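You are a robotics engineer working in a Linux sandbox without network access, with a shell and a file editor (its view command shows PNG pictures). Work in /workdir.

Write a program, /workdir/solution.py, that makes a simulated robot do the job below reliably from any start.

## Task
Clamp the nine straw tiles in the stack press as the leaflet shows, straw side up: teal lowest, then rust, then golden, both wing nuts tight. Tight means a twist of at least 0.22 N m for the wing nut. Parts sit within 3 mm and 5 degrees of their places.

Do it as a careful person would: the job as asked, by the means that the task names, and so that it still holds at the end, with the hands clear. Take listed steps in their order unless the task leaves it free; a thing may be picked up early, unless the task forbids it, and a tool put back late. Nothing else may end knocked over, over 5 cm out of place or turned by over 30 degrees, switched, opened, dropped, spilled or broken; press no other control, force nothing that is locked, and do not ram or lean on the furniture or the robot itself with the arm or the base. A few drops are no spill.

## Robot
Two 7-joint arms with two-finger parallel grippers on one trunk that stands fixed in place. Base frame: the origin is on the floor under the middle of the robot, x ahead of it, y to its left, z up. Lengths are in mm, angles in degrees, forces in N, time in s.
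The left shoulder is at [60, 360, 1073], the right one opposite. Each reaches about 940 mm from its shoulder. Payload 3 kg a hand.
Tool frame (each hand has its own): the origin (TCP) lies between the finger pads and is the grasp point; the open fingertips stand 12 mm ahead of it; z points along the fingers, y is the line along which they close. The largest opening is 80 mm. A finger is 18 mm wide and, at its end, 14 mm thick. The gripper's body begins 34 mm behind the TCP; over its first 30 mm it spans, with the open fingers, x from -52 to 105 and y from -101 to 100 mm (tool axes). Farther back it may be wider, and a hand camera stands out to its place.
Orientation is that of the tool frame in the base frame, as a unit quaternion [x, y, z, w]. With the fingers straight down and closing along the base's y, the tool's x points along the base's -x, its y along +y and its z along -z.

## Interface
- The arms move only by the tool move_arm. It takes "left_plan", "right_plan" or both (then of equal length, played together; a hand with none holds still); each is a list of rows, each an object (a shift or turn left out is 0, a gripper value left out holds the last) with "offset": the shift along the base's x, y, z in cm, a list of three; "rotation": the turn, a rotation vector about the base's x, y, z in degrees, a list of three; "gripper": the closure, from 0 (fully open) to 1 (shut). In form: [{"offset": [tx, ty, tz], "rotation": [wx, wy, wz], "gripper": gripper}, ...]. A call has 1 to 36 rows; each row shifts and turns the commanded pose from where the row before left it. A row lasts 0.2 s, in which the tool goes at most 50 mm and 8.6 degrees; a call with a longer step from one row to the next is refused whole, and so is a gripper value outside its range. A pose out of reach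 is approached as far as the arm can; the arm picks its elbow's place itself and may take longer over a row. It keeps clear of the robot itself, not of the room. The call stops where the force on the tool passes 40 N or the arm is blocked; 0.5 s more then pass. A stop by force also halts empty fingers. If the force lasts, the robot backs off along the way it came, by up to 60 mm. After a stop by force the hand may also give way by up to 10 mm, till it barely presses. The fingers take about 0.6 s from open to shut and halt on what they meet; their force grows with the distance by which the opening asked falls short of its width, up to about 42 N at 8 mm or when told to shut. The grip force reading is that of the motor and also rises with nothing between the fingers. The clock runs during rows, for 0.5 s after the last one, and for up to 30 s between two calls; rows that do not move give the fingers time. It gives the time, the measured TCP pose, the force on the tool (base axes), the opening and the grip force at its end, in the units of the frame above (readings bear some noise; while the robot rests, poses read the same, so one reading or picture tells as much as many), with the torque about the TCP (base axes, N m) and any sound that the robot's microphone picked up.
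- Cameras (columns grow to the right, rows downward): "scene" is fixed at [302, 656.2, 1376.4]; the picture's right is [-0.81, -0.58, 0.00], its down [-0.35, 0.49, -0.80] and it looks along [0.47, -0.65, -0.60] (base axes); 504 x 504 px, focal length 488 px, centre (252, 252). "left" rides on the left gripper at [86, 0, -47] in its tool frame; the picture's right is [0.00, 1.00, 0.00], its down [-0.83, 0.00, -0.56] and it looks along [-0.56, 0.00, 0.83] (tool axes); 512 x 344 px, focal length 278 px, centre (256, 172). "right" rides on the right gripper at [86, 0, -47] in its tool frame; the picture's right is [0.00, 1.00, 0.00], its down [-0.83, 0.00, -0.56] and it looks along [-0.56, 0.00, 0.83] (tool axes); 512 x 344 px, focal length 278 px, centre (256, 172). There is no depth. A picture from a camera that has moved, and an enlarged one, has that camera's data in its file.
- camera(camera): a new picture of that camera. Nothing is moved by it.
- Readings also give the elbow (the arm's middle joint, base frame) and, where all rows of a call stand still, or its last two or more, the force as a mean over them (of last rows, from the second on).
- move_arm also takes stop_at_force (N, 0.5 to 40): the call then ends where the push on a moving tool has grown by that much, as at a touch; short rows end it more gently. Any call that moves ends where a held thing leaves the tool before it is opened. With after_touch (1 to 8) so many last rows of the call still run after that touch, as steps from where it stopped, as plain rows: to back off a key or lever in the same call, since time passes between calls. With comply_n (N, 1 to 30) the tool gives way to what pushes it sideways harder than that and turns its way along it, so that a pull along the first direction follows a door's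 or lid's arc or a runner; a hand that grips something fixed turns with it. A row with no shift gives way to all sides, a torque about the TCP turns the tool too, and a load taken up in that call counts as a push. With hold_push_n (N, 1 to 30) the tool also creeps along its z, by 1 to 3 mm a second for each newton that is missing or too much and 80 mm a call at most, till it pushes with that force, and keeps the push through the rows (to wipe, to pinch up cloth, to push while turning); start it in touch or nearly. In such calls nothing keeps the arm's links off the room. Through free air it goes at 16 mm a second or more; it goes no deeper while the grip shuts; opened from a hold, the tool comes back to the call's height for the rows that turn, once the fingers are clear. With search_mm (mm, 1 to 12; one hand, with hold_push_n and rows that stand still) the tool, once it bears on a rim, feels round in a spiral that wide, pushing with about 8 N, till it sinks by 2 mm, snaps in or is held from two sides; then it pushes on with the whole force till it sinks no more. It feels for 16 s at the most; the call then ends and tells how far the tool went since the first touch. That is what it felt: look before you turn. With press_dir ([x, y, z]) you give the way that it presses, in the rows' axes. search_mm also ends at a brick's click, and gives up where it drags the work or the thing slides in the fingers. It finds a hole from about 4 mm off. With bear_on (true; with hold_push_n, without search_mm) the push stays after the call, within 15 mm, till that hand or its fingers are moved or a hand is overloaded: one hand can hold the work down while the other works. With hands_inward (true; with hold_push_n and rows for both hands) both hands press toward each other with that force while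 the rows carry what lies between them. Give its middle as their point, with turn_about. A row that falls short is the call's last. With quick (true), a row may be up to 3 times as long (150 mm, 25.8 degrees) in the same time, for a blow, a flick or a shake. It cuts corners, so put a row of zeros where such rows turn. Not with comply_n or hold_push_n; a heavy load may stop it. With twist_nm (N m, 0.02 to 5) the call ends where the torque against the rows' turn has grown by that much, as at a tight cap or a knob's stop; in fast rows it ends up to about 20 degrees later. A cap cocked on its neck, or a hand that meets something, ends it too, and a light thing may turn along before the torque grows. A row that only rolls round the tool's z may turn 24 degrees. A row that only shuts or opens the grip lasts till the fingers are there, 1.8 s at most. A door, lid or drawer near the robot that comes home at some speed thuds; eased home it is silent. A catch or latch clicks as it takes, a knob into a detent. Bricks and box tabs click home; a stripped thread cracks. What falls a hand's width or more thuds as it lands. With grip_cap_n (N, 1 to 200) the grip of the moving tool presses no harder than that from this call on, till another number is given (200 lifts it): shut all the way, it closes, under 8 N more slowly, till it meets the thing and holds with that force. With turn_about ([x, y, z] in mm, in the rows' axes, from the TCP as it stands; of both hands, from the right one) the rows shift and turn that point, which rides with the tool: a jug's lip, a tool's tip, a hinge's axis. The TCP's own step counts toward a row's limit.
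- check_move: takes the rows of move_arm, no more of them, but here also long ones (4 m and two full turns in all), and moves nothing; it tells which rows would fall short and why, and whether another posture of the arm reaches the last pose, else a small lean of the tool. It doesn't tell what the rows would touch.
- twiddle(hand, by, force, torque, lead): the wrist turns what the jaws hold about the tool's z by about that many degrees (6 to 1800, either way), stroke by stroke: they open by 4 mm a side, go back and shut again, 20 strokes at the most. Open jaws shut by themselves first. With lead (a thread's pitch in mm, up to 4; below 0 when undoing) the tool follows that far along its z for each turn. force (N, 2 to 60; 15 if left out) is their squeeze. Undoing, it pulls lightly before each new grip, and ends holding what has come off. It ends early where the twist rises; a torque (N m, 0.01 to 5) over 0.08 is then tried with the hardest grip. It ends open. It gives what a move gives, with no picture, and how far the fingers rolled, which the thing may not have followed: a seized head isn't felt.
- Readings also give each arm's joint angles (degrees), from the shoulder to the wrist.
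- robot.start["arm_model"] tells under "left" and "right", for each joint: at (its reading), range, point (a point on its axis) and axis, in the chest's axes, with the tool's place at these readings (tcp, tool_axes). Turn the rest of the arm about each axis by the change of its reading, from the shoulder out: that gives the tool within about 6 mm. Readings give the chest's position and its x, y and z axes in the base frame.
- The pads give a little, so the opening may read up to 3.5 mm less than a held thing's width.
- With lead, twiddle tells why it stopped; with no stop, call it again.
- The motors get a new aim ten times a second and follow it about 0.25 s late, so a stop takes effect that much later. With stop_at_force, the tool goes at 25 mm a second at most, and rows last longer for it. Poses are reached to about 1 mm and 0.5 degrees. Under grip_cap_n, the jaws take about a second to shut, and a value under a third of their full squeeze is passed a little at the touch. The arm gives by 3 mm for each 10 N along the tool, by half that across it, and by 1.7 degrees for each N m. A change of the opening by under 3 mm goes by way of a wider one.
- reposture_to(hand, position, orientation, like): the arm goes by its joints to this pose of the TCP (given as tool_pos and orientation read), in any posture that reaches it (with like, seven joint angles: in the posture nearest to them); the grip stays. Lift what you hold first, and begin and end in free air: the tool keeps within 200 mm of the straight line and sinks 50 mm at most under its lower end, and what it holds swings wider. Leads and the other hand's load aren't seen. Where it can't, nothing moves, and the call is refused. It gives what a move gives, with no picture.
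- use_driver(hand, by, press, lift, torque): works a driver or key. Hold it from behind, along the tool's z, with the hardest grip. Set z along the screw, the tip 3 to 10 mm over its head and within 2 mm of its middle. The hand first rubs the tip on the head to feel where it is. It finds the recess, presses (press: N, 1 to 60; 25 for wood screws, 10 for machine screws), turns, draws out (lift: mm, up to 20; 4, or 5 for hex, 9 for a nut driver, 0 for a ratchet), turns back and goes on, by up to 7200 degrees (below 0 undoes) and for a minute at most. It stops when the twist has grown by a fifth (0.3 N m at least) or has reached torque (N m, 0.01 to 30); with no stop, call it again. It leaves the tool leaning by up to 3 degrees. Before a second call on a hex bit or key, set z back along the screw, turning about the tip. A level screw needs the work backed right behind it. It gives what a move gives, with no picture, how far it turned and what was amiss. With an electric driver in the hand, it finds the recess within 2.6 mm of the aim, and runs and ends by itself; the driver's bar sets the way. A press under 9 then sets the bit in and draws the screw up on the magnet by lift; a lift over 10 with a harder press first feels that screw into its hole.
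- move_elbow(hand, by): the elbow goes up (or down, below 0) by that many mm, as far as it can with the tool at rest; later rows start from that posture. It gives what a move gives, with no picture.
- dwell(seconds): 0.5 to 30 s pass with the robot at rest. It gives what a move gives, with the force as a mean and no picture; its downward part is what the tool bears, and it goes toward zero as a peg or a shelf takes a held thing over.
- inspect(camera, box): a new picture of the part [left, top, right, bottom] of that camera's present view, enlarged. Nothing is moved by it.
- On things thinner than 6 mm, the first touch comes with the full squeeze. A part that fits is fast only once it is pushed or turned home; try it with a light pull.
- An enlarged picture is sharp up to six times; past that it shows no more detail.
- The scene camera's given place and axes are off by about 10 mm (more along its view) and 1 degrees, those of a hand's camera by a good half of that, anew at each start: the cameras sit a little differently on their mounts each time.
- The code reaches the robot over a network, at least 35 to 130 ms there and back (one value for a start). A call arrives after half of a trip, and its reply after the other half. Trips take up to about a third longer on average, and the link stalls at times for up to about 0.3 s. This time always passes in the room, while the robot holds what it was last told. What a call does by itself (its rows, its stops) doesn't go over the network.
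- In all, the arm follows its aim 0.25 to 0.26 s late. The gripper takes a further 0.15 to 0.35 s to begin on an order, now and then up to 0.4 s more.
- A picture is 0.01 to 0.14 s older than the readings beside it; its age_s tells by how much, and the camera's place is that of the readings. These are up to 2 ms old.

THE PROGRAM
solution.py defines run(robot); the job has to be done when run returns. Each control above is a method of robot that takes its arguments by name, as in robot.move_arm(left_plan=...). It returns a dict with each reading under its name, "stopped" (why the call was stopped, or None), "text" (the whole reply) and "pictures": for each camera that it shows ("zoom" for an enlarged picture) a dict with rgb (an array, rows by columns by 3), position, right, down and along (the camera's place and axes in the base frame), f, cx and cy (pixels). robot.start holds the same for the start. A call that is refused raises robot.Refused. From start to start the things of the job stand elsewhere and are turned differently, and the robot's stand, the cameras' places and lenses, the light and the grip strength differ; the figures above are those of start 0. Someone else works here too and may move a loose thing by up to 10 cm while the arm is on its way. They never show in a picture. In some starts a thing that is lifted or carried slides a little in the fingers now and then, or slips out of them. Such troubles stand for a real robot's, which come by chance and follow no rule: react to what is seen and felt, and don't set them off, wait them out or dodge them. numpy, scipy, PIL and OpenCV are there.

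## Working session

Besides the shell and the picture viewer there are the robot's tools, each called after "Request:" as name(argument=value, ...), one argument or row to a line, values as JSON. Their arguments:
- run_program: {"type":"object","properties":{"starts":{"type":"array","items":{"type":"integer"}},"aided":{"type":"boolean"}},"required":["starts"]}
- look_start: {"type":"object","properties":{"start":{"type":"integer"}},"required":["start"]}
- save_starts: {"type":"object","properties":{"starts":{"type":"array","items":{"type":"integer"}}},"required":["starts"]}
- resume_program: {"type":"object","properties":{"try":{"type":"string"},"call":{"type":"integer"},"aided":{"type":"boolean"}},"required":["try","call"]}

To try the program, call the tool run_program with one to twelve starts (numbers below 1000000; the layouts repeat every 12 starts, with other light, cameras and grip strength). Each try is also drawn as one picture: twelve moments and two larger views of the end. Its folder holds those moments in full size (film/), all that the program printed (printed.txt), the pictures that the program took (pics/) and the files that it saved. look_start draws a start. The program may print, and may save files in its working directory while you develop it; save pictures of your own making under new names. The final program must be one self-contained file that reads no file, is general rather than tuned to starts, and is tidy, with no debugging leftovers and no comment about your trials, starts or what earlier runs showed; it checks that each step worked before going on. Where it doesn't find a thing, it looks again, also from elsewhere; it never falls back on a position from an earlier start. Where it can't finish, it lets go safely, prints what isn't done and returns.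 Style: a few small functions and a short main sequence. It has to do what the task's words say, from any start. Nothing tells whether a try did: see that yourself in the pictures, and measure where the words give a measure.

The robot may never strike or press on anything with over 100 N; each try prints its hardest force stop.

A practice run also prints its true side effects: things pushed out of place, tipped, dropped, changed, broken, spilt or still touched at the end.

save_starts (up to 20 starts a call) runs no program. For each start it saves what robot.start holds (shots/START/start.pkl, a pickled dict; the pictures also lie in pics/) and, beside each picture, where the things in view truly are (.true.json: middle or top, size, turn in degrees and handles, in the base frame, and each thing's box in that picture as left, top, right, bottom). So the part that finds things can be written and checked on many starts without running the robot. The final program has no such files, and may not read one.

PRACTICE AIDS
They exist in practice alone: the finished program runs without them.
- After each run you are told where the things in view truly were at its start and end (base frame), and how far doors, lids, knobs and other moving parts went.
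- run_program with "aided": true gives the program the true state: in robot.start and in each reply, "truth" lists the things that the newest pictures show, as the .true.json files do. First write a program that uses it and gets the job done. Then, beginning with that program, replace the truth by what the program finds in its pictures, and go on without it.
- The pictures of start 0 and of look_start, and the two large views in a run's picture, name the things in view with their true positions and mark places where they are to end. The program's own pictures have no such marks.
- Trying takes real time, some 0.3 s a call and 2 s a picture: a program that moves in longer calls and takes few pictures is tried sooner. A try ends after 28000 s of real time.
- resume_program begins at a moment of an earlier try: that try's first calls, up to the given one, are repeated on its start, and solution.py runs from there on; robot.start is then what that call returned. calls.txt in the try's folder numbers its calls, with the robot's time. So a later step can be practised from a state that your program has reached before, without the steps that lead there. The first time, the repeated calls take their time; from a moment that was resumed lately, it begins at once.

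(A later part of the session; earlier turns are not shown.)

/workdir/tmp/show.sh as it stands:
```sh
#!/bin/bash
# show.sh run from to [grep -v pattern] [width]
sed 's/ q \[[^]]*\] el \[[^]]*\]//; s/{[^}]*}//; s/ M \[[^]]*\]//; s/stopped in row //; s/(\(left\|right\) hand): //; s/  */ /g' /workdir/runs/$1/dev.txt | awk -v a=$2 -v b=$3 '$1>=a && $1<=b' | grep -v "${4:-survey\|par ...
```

```bash
cd /workdir; for s in 304 308; do grep -v "^ *[0-9.]* [lr] " runs/025_start$s/dev.txt | grep "laid\|approach\|FALLEN\|put right\|TROUBLE" | cut -c1-140 | awk '$1<480'; done; tmp/show.sh 025_start304 105 122;  sort -n tmp/o0.txt tmp/o1.txt | cut -c1-170
```

```text
 181.2   fit 4 approach.refit change [-1.06, -0.17, -0.08, -0.01, -0.0, -0.01] share 0.92 at [ 614.  -173.4  739.7   -0.    -0.    69.1]
 181.2   fit 5 approach.refit change [-1.07, -0.17, -0.07, -0.01, -0.0, -0.01] share 0.92 at [ 614.  -173.4  739.7   -0.    -0.    69.1]
 201.0 laid on [ 588.9 -287.1]
 218.1   fit 6 approach.refit change [-2.4, 0.49, -0.14, 0.0, -0.0, -1.85] share 0.22 at [ 734.8 -323.6  739.7    0.    -0.     1.6]
 218.1   fit 7 approach.refit change [-2.55, -2.58, 0.0, 0.0, -0.0, -2.32] share 0.24 at [ 734.9 -326.7  739.8    0.    -0.     1.2]
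 218.1 TROUBLE the teal tile is not where it was
 288.6   fit 9 approach.refit change [0.13, 0.34, -0.91, 0.0, -0.0, 0.07] share 0.92 at [ 682.6 -348.6  738.7    0.     0.     0.1]
 288.6   fit 10 approach.refit change [0.13, 0.34, -0.92, 0.0, -0.0, 0.07] share 0.92 at [ 682.6 -348.6  738.7    0.     0.     0.1]
 309.1 laid on [ 681.1 -254.8]
 329.2   fit 11 approach.refit change [1.8, 0.34, 0.12, -0.0, -0.01, -0.49] share 0.75 at [ 594.  -270.2  740.7    0.    -0.    68.7]
 329.2   fit 12 approach.refit change [1.83, 0.32, 0.05, -0.0, -0.01, -0.5] share 0.75 at [ 594.  -270.2  740.6    0.    -0.    68.7]
 376.5   fit 21 approach.refit change [-0.33, 2.25, 0.31, 0.01, -0.0, -1.34] share 0.45 at [ 681.4 -247.2  740.5    0.    -0.    -1.7]
 376.5   fit 22 approach.refit change [-4.13, 2.63, -0.09, 0.0, -0.01, -0.17] share 0.52 at [ 677.6 -246.8  740.1    0.    -0.    -0.5]
 430.1   fit 31 approach.refit change [0.5, -0.3, -0.83, -0.0, 0.01, 0.03] share 0.98 at [ 831.9 -387.2  739.    -0.     0.    81. ]
 430.1   fit 32 approach.refit change [0.5, -0.3, -0.82, -0.0, 0.01, 0.03] share 0.98 at [ 831.9 -387.2  739.    -0.     0.    81. ]
 193.3   fit 4 approach.refit change [0.3, -0.58, -0.06, -0.01, 0.0, 0.74] share 0.91 at [ 610.8 -205.6  739.6   -0.     0.    -1.8]
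 193.3   fit 5 approach.refit change [0.3, -0.59, -0.06, -0.01, 0.0, 0.76] share 0.92 at [ 610.8 -205.6  739.6   -0.     0.    -1.8]
 218.8 laid on [ 752.6 -218.8]
 243.2   fit 6 approach.refit change [0.08, 0.25, -0.35, -0.01, 0.0, 0.05] share 0.89 at [ 738.3 -312.4  739.4   -0.     0.    -0.1]
 243.2   fit 7 approach.refit change [0.08, 0.25, -0.36, -0.01, 0.0, 0.05] share 0.89 at [ 738.3 -312.4  739.4   -0.     0.    -0.1]
 264.8 laid on [ 622. -326.]
 291.1   fit 8 approach.refit change [0.49, -1.08, -0.09, 0.0, 0.0, -0.27] share 0.71 at [ 639.6 -327.9  740.4    0.    -0.    -0.1]
 291.1   fit 9 approach.refit change [5.66, -1.01, 0.31, 0.0, -0.0, -0.15] share 0.74 at [ 644.7 -327.8  740.8    0.    -0.    -0. ]
 344.4   fit 18 approach.refit change [-0.9, -0.81, 0.45, 0.0, 0.0, -0.72] share 0.45 at [ 766.6 -216.   740.9    0.    -0.    -1.2]
 344.4   fit 19 approach.refit change [3.82, -4.94, -0.08, 0.0, 0.0, -0.89] share 0.65 at [ 771.3 -220.2  740.4    0.    -0.    -1.4]
 344.4 put right teal tile [ 757.9 -217.   748.1    0.3    0.4   -1.8]
 363.8   fit 20 approach.refit change [2.42, -0.03, 1.04, -0.0, -0.0, 0.66] share 1.00 at [ 760.3 -217.2  749.1    0.3    0.4   -1.1]
 363.8   fit 21 approach.refit change [2.45, -0.04, 0.98, -0.0, -0.0, 0.69] share 0.99 at [ 760.3 -217.2  749.     0.3    0.4   -1.1]
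 401.1   fit 22 approach.refit change [-0.27, -0.39, 0.35, 0.01, -0.0, 0.07] share 0.80 at [ 630.3 -149.7  740.3    0.     0.    84.1]
 401.1   fit 23 approach.refit change [-0.26, -0.41, 0.33, 0.01, -0.0, 0.1] share 0.79 at [ 630.3 -149.7  740.3    0.     0.    84.2]
 105.7 r bring_near.set_width 4 [ 589.1 -278.9 1079.9 0.1 -0.1 -0.2] w 30.5 F [0. 0. 0.1] 
 109.9 r bring_near.go 17 [ 825.9 -133.9 879. 16.3 20. -0. ] w 30.5 F [0.5 0.4 0.3] 
 111.1 r bring_near.go 3 [ 826. -133. 874.3 16.3 20. -0. ] w 30.5 F [0. 0.1 0.1] 
 112.4 r bring_near.settle 4 [ 827. -133.6 828.5 16.3 20. -0. ] w 30.5 F [ 0.3 0.1 -0.4] 
 113.6 r bring_near.settle 3 [ 826. -133.8 829.6 16.3 20. -0. ] w 30.5 F [-0.1 0.2 -0.4] 
 115.5 r bring_near.set_width 4 [ 826. -133.6 829.6 16.3 20. -0. ] w 7.4 F [-0.1 0.4 -0.1] 
 120.1 r bring_near.move 20 [ 794.9 -144.6 828.9 16.2 20.2 -0. ] w 7.4 F [10.3 1.7 0.1] 
11 [761.  16.] 75 drag teal, relay teal, drag pres, relay wing, relay wing 169
12 [796. -30.] 79 drag teal, relay teal, relay caul, drag pres, STUD -6, relay wing 122
14 [770.   2.] 102 relay wing 182
15 [786.  -7.] 75 relay wing 133
16 [773. -36.] 85 drag gold, drag pres 78
17 [761.  -7.] 86 relay teal 77
18 [786. -25.] 76 relay teal, relay gold, STUD -1 93
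19 [795. -25.] 75 relay teal, relay caul, relay pres, STUD -11 92
20 [774. -34.] 91 relay wing 117
21 [781.   2.] 76 relay teal, drag rust, relay rust, relay wing 141
22 [763. -37.] 95 drag pres, relay wing 120
23 [782. -34.] 77 relay teal, drag pres 83
24 [772.  -6.] 90 drag pres, relay wing 157
25 [754. -29.] 86 drag pres, relay wing, relay wing 199
26 [764. -38.] 97 relay wing 117
27 [768. -34.] 84  66
28 [793.   5.] 74 relay teal, STUD -2, relay wing 115
29 [776. -10.] 82 drag rust, relay rust 68
30 [773. -36.] 93 drag teal, drag pres, relay wing 146
31 [757.  -0.] 89 relay teal, drag pres, relay wing, relay wing 146
32 [779. -19.] 84 drag pres, relay wing 85
33 [779.  14.] 82  55
34 [765. -31.] 102 drag pres, relay wing 81
35 [758. -42.] 88 drag pres, relay wing 120
36 [772.  13.] 87  48
37 [783. -38.] 97 drag teal, relay wing 95
38 [765.   3.] 95 drag pres, relay wing 111
39 [778. -34.] 83 relay rust, drag pres 53
40 [785.  16.] 75 drag pres, relay wing 82
41 [788. -34.] 101 FAIL teal tile x-60 z22: the teal tile lies where it cannot be gripped 50
43 [756. -41.] 102 drag pres, relay wing 99
45 [777.   5.] 101 drag rust, relay rust, drag pres 57
```

```bash
cd /workdir; ls; ps aux | grep rl.py | head; cat tmp/o0.txt tmp/o1.txt | grep -c . ; grep FAIL tmp/o0.txt tmp/o1.txt; wc -l src/*
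```

```text
__pycache__
dev
pics
runs
shots
solution.py
src
start0
tmp
agent     8843  0.0  0.0   4320  2648 ?        S    05:27   0:00 grep rl.py
34
tmp/o1.txt:41 [788. -34.] 101 FAIL teal tile x-60 z22: the teal tile lies where it cannot be gripped 50
   76 src/10_geometry.py
   71 src/20_view.py
  119 src/30_edges.py
  110 src/40_parts.py
  228 src/45_detect.py
  192 src/50_hand.py
  124 src/60_plan.py
  325 src/70_actions.py
   82 src/80_nuts.py
   57 src/90_main.py
 1384 total
```

```bash
cd /workdir; cat src/10_geometry.py src/20_view.py src/30_edges.py src/40_parts.py
```

```text
"""Loads the stack press: teal tiles, caul, rust tiles, caul, golden tiles, bar, washers, wing nuts."""
from collections import namedtuple
from contextlib import suppress
from copy import copy
from itertools import islice, product

import cv2
import numpy as np
from numpy.linalg import inv, norm
from scipy.ndimage import gaussian_filter1d
from scipy.optimize import least_squares
from scipy.spatial.transform import Rotation


class Trouble(Exception):
    """A step did not work."""


# ---------------------------------------------------------------- geometry

def pose(x=0.0, y=0.0, z=0.0, rx=0.0, ry=0.0, rz=0.0):
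    """A 4 x 4 pose from a shift (mm) and a rotation vector (degrees)."""
    m = np.eye(4)
    m[:3, :3] = Rotation.from_rotvec([rx, ry, rz], degrees=True).as_matrix()
    m[:3, 3] = x, y, z
    return m


def hand_pose(x, y, z, yaw=0.0, lean=0.0, roll=0.0):
    """Fingers down; at yaw 0 the camera is on the robot's side, and lean tips the hand that way."""
    return pose(x, y, z, rz=yaw) @ pose(ry=180 - lean) @ pose(rx=roll)


def apply(m, points):
    return np.asarray(points, float) @ m[:3, :3].T + m[:3, 3]


def turn_of(m):
    return Rotation.from_matrix(m[:3, :3]).as_rotvec(degrees=True)


def yaw_of(m):
    return np.degrees(np.arctan2(m[1, 0], m[0, 0]))


def tilt_of(m):
    return np.degrees(np.arccos(np.clip(m[2, 2], -1, 1)))


def gap(a, b):
    """Distance (mm) and angle (degrees) between two poses."""
    return norm(a[:3, 3] - b[:3, 3]), norm(turn_of(inv(a) @ b))


def level_grid(x_range, y_range, z, step):
    x, y = np.meshgrid(np.arange(*x_range, step), np.arange(*y_range, step))
    return np.dstack([x, y, np.full(x.shape, z)]).astype(float)


def hidden(eye, points, frame, box):
    """Which points are hidden from the eye by a box (two corners, in the given frame)."""
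    eye, points = apply(inv(frame), eye), apply(inv(frame), points)
    hits = (np.array(box)[:, None] - eye) / (points.reshape(-1, 3) - eye + 1e-9)
    enter, leave = hits.min(0).max(-1), hits.max(0).min(-1)
    return ((enter < leave) & (enter < 1) & (leave > 0)).reshape(points.shape[:-1])


def corners_of(boxes):
    return np.array([corner for box in boxes for corner in product(*np.transpose(box))])


def distance_to(boxes, points):
    """The least distance between some boxes (two corners each) and some points."""
    boxes = np.array(boxes, float)
    beyond = np.maximum(np.maximum(boxes[:, :1] - points, points - boxes[:, 1:]), 0)
    return np.sqrt((beyond ** 2).sum(-1).min(initial=1e6))


# ---------------------------------------------------------------- pictures

class View:
    """A hand camera's picture, with the camera's pose and the boxes (frame, corners) that block its sight."""

    def __init__(self, picture, blockers):
        self.rgb, self.f = picture["rgb"], picture["f"]
        self.shades = np.log(self.rgb.astype(np.float32) + 40)
        self.centre = np.array([picture["cx"], picture["cy"]]) - 0.5
        self.stated = np.eye(4)
        axes = np.column_stack([picture["right"], picture["down"], picture["along"]])
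        self.stated[:3, :3] = Rotation.from_matrix(axes).as_matrix()
        self.stated[:3, 3] = picture["position"]
        self.camera, self.blockers = self.stated, blockers

    def project(self, points):
        q = apply(inv(self.camera), points)
        return q[..., :2] / np.maximum(q[..., 2:], 1.0) * self.f + self.centre

    def shows(self, points, margin=3):
        """Which points lie in the picture and are not behind a blocker."""
        uv = self.project(points)
        seen = ((uv > margin) & (uv < np.array(self.rgb.shape[1::-1]) - 1 - margin)).all(-1)
        for frame, box in self.blockers:
            seen[seen] = ~hidden(self.camera[:3, 3], points[seen], frame, box)
        return seen

    def past(self, things):
        """The same view, with these things in the way too."""
        view = copy(self)
        view.blockers = self.blockers + [(thing.at, box) for thing in things for box in thing.kind.boxes]
        return view

    def from_above(self, grid):
        """The picture's colours at a grid of places, and where these can be seen."""
        uv = self.project(grid).astype(np.float32)
        return cv2.remap(self.rgb, uv[..., 0], uv[..., 1], cv2.INTER_CUBIC), self.shows(grid)


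def find_mount_error(views, table_z):
    """The camera's offset on its mount: the one with which rays to the same features meet."""
    step = 0.6
    grid = level_grid((560, 1000), (-300, 300), table_z + 15, step)
    sift, found = cv2.SIFT_create(contrastThreshold=0.015), []
    for view in views:
        colours, seen = view.from_above(grid)
        seen = cv2.erode(seen.astype(np.uint8), np.ones((15, 15), np.uint8))
        keys, codes = sift.detectAndCompute(cv2.cvtColor(colours, cv2.COLOR_RGB2GRAY), seen)
        found.append((grid[0, 0] + [[(k.pt[0] - 0.25) * step, (k.pt[1] - 0.25) * step, 0] for k in keys], codes))
    pairs = []
    for i in range(len(views)):
        for j in range(i):
            for best, second in cv2.BFMatcher().knnMatch(found[i][1], found[j][1], k=2):
                a, b = found[i][0][best.queryIdx], found[j][0][best.trainIdx]
                if best.distance < 0.75 * second.distance and norm(a - b) < 40:
                    pairs.append([(i, *apply(inv(views[i].camera), a)), (j, *apply(inv(views[j].camera), b))])
    pairs = np.array(pairs)
    stated = np.array([view.stated for view in views])[pairs[..., 0].astype(int)]

    def misses(error):
        cameras = stated @ pose(*error)
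        rays = np.einsum("nkij,nkj->nki", cameras[..., :3, :3], pairs[..., 1:])
        across = np.cross(rays[:, 0], rays[:, 1])
        return ((cameras[:, 0, :3, 3] - cameras[:, 1, :3, 3]) * across).sum(1) / norm(across, axis=1)

    error = np.zeros(6)
    for scale in (2.0, 0.5, 0.2):
        error = least_squares(misses, error, loss="cauchy", f_scale=scale).x
    return pose(*error), int((abs(misses(error)) < 0.3).sum())


# ---------------------------------------------------------------- fitting outlines
# An outline is an array of edge samples: point, direction and the normals of the two faces that meet there.

def prism(corners, low, high, spacing=3.0, rims=(0, 1), uprights=True):
    """Edges of an upright prism over counter-clockwise corners; rims: 0 is the lower one, 1 the upper."""
    corners, rows = np.array(corners, float), []
    sides = np.roll(corners, -1, 0) - corners
    normals = sides[:, ::-1] * [1, -1] / norm(sides, axis=1, keepdims=True)
    for k, (start, side, normal) in enumerate(zip(corners, sides, normals)):
        count = max(1, round(norm(side) / spacing))
        for place in start + np.outer((np.arange(count) + 0.5) / count, side):
            rows += [[(*place, (low, high)[rim]), (*side / norm(side), 0), (*normal, 0), (0, 0, 2 * rim - 1)]
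                     for rim in rims]
        if uprights:
            rows += [[(*start, z), (0, 0, 1), (*normal, 0), (*normals[k - 1], 0)]
                     for z in np.arange(low + 2, high - 1, spacing)]
    return np.array(rows)


def rectangle(length, width, x=0.0):
    return np.array([(-1, -1), (1, -1), (1, 1), (-1, 1)]) * [length / 2, width / 2] + [x, 0]


def circle(diameter, x=0.0, count=24):
    angles = np.arange(count) * 2 * np.pi / count
    return np.column_stack([np.cos(angles), np.sin(angles)]) * diameter / 2 / np.cos(np.pi / count) + [x, 0]


def rim(corners, z, spacing=3.0):
    return prism(corners, z, z, spacing, rims=(1,), uprights=False)


def rounded_block(length, width, height, radius):
    """The level edges of a block, rounded off in facets of 20 degrees."""
    rings = []
    for angle in np.radians(range(-70, 71, 20)):
        inset = 2 * radius * (1 - np.cos(angle))
        ring = rim(rectangle(length - inset, width - inset),
                   (height - radius if angle > 0 else radius) + radius * np.sin(angle))
        ring[:, 3], ring[:, 2] = (ring[:, 2] * np.cos(a) + [0, 0, np.sin(a)] for a in angle + np.radians([-10, 10]))
        rings.append(ring)
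    return np.vstack(rings)


def moved(outline, m):
    outline = outline @ m[:3, :3].T
    outline[:, 0] += m[:3, 3]
    return outline


def edge_profiles(view, outline, at, reach):
    """Edge strength across the visible samples (out to reach, mm), and how a change of pose shifts each."""
    points, directions, face_a, face_b = moved(outline, at).transpose(1, 0, 2)
    sight = view.camera[:3, 3] - points
    facing = np.sort([(sight * face_a).sum(1), (sight * face_b).sum(1)], 0) / norm(sight, axis=1)
    rounded = (face_a * face_b).sum(1) > 0.9
    keep = np.where(rounded, facing.prod(0) < 0, facing[1] > 0.03) & view.shows(points)
    points, across = points[keep], np.cross(sight[keep], directions[keep])
    across /= norm(across, axis=1, keepdims=True)
    local = across @ at[:3, :3]
    shifts = np.hstack([local, np.radians(np.cross(outline[keep, 0], local))])
    if not keep.any():
        return np.zeros((0, STEPS.size)), shifts
    line = points[:, None] + across[:, None] * (reach * STEPS)[:, None]
    colours = 0
    for along in (-0.7, 0, 0.7):
        uv = view.project(line + along * directions[keep][:, None]).astype(np.float32)
        colours += cv2.remap(view.shades, uv[..., 0], uv[..., 1], cv2.INTER_LINEAR, borderMode=cv2.BORDER_REPLICATE)
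    pixel = np.median(norm(sight[keep], axis=1)) / view.f
    blur = max(0.6, 0.6 * pixel / (reach * (STEPS[1] - STEPS[0])))
    strength = norm(gaussian_filter1d(colours / 3, blur, axis=1, order=1, mode="nearest"), axis=2) * blur
    return strength / (strength.max(1, keepdims=True) + 0.02), shifts


STEPS = np.linspace(-1, 1, 41)


def fit(outline, guess, views, spread, reach):
    """Move the outline from its guess onto the pictures' edges.

    spread: how far off the guess may be, per axis of the part (mm, degrees); reach: the same for an edge (mm).
    Gives the pose and the share of samples that lie on an edge."""
    spread, change, share = np.array(spread, float), np.zeros(6), 0.0
    pixel = min(norm(view.camera[:3, 3] - guess[:3, 3]) / view.f for view in views)
    finest = max(1.2, 3 * pixel)
    trials = np.random.default_rng(0).uniform(-1, 1, (2500, 6)) * spread
    for stage, span in enumerate([reach, max(finest, reach / 2), max(finest, reach / 4), finest, finest]):
        found = [edge_profiles(view, outline, guess @ pose(*change), span) for view in views]
        strength, shifts = (np.vstack(part) for part in zip(*found))
        if len(shifts) < 10:
            return guess, 0.0
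        step, rows = np.zeros(6), np.arange(len(shifts))
        if stage < 2:
            tried = trials / 3 ** stage
            wide = np.pad(gaussian_filter1d(strength, 1.5, axis=1), ((0, 0), (1, 1)))
            cells = np.clip(np.rint(tried @ shifts.T / span * 20) + 21, 0, 42).astype(int)
            step = tried[wide[rows, cells].sum(1).argmax()]
        window = np.exp(-0.5 * ((STEPS - (shifts @ step)[:, None] / span) / (0.25 if stage < 2 else 0.5)) ** 2)
        peak = (strength * window)[:, 1:-1].argmax(1) + 1
        before, top, after = (strength[rows, peak + k] for k in (-1, 0, 1))
        nudge = np.clip((after - before) / np.maximum(2 * (2 * top - before - after), 1e-6), -1.5, 1.5)
        offsets = (STEPS[peak] + nudge / 20) * span
        for _ in range(6):
            misses = (offsets - shifts @ step) / (span / 6)
            weights = top ** 2 / (1 + misses ** 2) / (span / 3) ** 2
            prior = 1 / spread ** 2
            step = np.linalg.solve(shifts.T * weights @ shifts + np.diag(prior),
                                   shifts.T * weights @ offsets - prior * change)
        change = change + step
        share = np.mean((abs(misses) < 2) & (top > 0.4))
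    return guess @ pose(*change), share


def refit(outline, guess, view, spread, reach):
    """The better of a narrow and a wide fit, since a like edge nearby can draw the wide one away."""
    return max(fit(outline, guess, [view], np.minimum(spread, 2), 3), fit(outline, guess, [view], spread, reach),
               key=lambda found: found[1])


# ---------------------------------------------------------------- the parts
# Each part's origin is the middle of its underside, with x along its length.

TABLE, BAR_TOP, STUD_TIP = 740, 94, 109  # above the floor; above the table
STUDS, POCKETS, BEAD, PITCH = (110, -110), (0, 60, -60), 2, 1.25
WING = [(8.5, 3), (17.5, 6), (20.8, 17.5), (18.8, 21.5), (13, 21.5), (6, 10.5)]

Grip = namedtuple("Grip", "cost tool span")  # tool: the tool's pose in the part's frame; span: between the fingers


def grips(span, tip_gap, offsets=(0,), leans=(0,), yaws=(0,), cost=0):
    """Grips with the fingertips tip_gap above the part's underside, at these offsets along it."""
    return [Grip(cost + abs(lean) / 5 + abs(offset - np.mean(offsets)) / 5,
                 hand_pose(offset, 0, tip_gap + 9 * abs(np.sin(np.radians(lean))), yaw, lean) @ pose(z=-12), span)
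            for offset, lean, yaw in product(offsets, leans, yaws)]


class Kind:
    """size: length, width, height; turns: its symmetry about z; tints: see TINTS."""

    def __init__(self, name, size, outline, tints, turns, grips=(), footprint=None):
        self.name, self.size, self.outline = name, np.array(size), outline
        self.tints, self.turns, self.grips = tints, turns, grips
        self.footprint = rectangle(*size[:2]) if footprint is None else np.array(footprint)
        self.boxes = [np.array([(-0.5, -0.5, 0), (0.5, 0.5, 1)]) * size]
        shares = np.linspace(0, 1, int(size[1] / 8) + 2)
        border = rim(self.footprint, size[2], 4)[:, 0]
        self.surface = np.vstack([border * [1, share, 1] for share in shares])


class Thing:
    def __init__(self, kind, at):
        self.kind, self.at = kind, at

    def corners(self):
        return apply(self.at, np.pad(self.kind.footprint, ((0, 0), (0, 1))))

    def lies_flat(self):
        return self.at[2, 3] < TABLE + 3 and tilt_of(self.at) < 3

    def covers(self, points, margin):
        return (abs(apply(inv(self.at), points)[..., :2]) < self.kind.size[:2] / 2 + margin).all(-1)


def beads(z):
    return np.vstack([rim(rectangle(179, 56), z + BEAD)]
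                     + [rim(rectangle(49.6, 49.6, x)[::-1], z + BEAD) for x in POCKETS])


def plank(height):
    return np.vstack([prism(rectangle(254, 56), 0, height)]
                     + [rim(circle(9.7, x)[::-1], height) for x in STUDS])


def caul():
    edges = plank(12)
    return np.vstack([edges[(abs(edges[:, 0, 0]) > 90) | (edges[:, 0, 2] < 12)], beads(12)])


def ring(diameter, bore, height):
    return np.vstack([prism(circle(diameter, count=36), 0, height), rim(circle(bore)[::-1], height)])


def wings():
    wing = prism(WING, -2.2, 2.2, 1.5)
    wing = wing[(wing[:, 0, 0] > 9) & (abs(wing[:, 1, 2]) < 0.5)]
    return np.vstack([moved(wing, pose(rz=turn) @ pose(rx=90)) for turn in (0, 180)])


def tile(name, *tints):
    return Kind(name, (48, 48, 10), prism(rectangle(48, 48), 0, 10, spacing=2), tints, 4,
                grips(48, 3.5, range(-15, 16, 5), range(-35, 26, 5)))


LEANS = range(-30, 21, 10)
PLANK_GRIPS = grips(56, 2, range(-80, -39, 10), LEANS)
BASE = Kind("base", (270, 90, 22), np.vstack([beads(22), rounded_block(270, 90, 22, 3)]
            + [prism(circle(8, x), 80, STUD_TIP - 2, rims=()) for x in STUDS]), ("grey", "brass"), 2)
BASE.boxes += [np.array([(x - 4, -4, 22), (x + 4, 4, STUD_TIP)]) for x in STUDS]
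BASE.surface = np.vstack([BASE.surface] + [np.c_[circle(8, x, 8), [z] * 8]
                                           for x in STUDS for z in range(STUD_TIP, 20, -5)])
CAUL = Kind("caul", (254, 56, 12), caul(), ("straw", "brass", "plywood"), 2, PLANK_GRIPS)
for board in (BASE, CAUL):
    board.boxes.append(np.array([(-90, -28, 0), (90, 28, board.size[2] + BEAD)]))
BAR = Kind("pressure bar", (254, 56, 18), plank(18), ("walnut", "rust"), 2, PLANK_GRIPS)
TEAL, RUST = tile("teal tile", "teal"), tile("rust tile", "rust", "walnut")
GOLDEN = tile("golden tile", "straw", "brass")
HUB_GRIPS = grips(17, 3, yaws=(22.5, -22.5))
ROUGH_GRIPS = grips(42, 2, leans=LEANS, yaws=range(0, 360, 30), cost=50)
NUT = Kind("wing nut", (42, 17.6, 22), np.vstack([ring(17.6, 8.4, 10), wings()]), ("brass", "straw"), 2,
           HUB_GRIPS + grips(42, 6, leans=LEANS, yaws=[90]) + ROUGH_GRIPS,
           [(-21, -3), (0, -10), (21, -3), (21, 3), (0, 10), (-21, 3)])
WASHER = Kind("washer", (24, 24, 8), ring(24, 9.3, 8), ("grey", "plywood"), 12,
              grips(24, 1.5, leans=LEANS), circle(24))
PLANKS, TILES = (CAUL, BAR), (TEAL, RUST, GOLDEN)
LOOSE = {CAUL: 2, BAR: 1, TEAL: 3, RUST: 3, GOLDEN: 3, NUT: 2, WASHER: 2}  # how many there are of each

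# Parts that have fallen over are put right in their first grip; the others serve to get them into the open.
# A toppled nut has its wings towards +y.
FLIPPED = tile("upturned tile", "plywood")
FLIPPED.grips = grips(48, 3.5, cost=-50) + FLIPPED.grips
TOPPLED = Kind("toppled wing nut", (42, 24, 18), None, (), 1,
               [Grip(0, pose(y=4) @ grip.tool, 41) for grip in grips(41, 1, leans=[10], yaws=[-90])] + ROUGH_GRIPS)
NEARLY_UPRIGHT = pose(y=-11, z=10, rx=-95)
NUT_SOLIDS = [[(x, y, z - 11) for x, y in circle(17.6) for z in (0, 10)],
              *([(side * x, y, z - 11) for x, z in WING for y in (-2.2, 2.2)] for side in (1, -1))]
NUT_RESTS = [(NUT, pose(z=11)), (TOPPLED, pose(z=7.5, rx=-122)),
             *((TOPPLED, pose(z=8.8, rx=-7) @ pose(ry=roll) @ pose(rx=-90)) for roll in (18, -18))]
```

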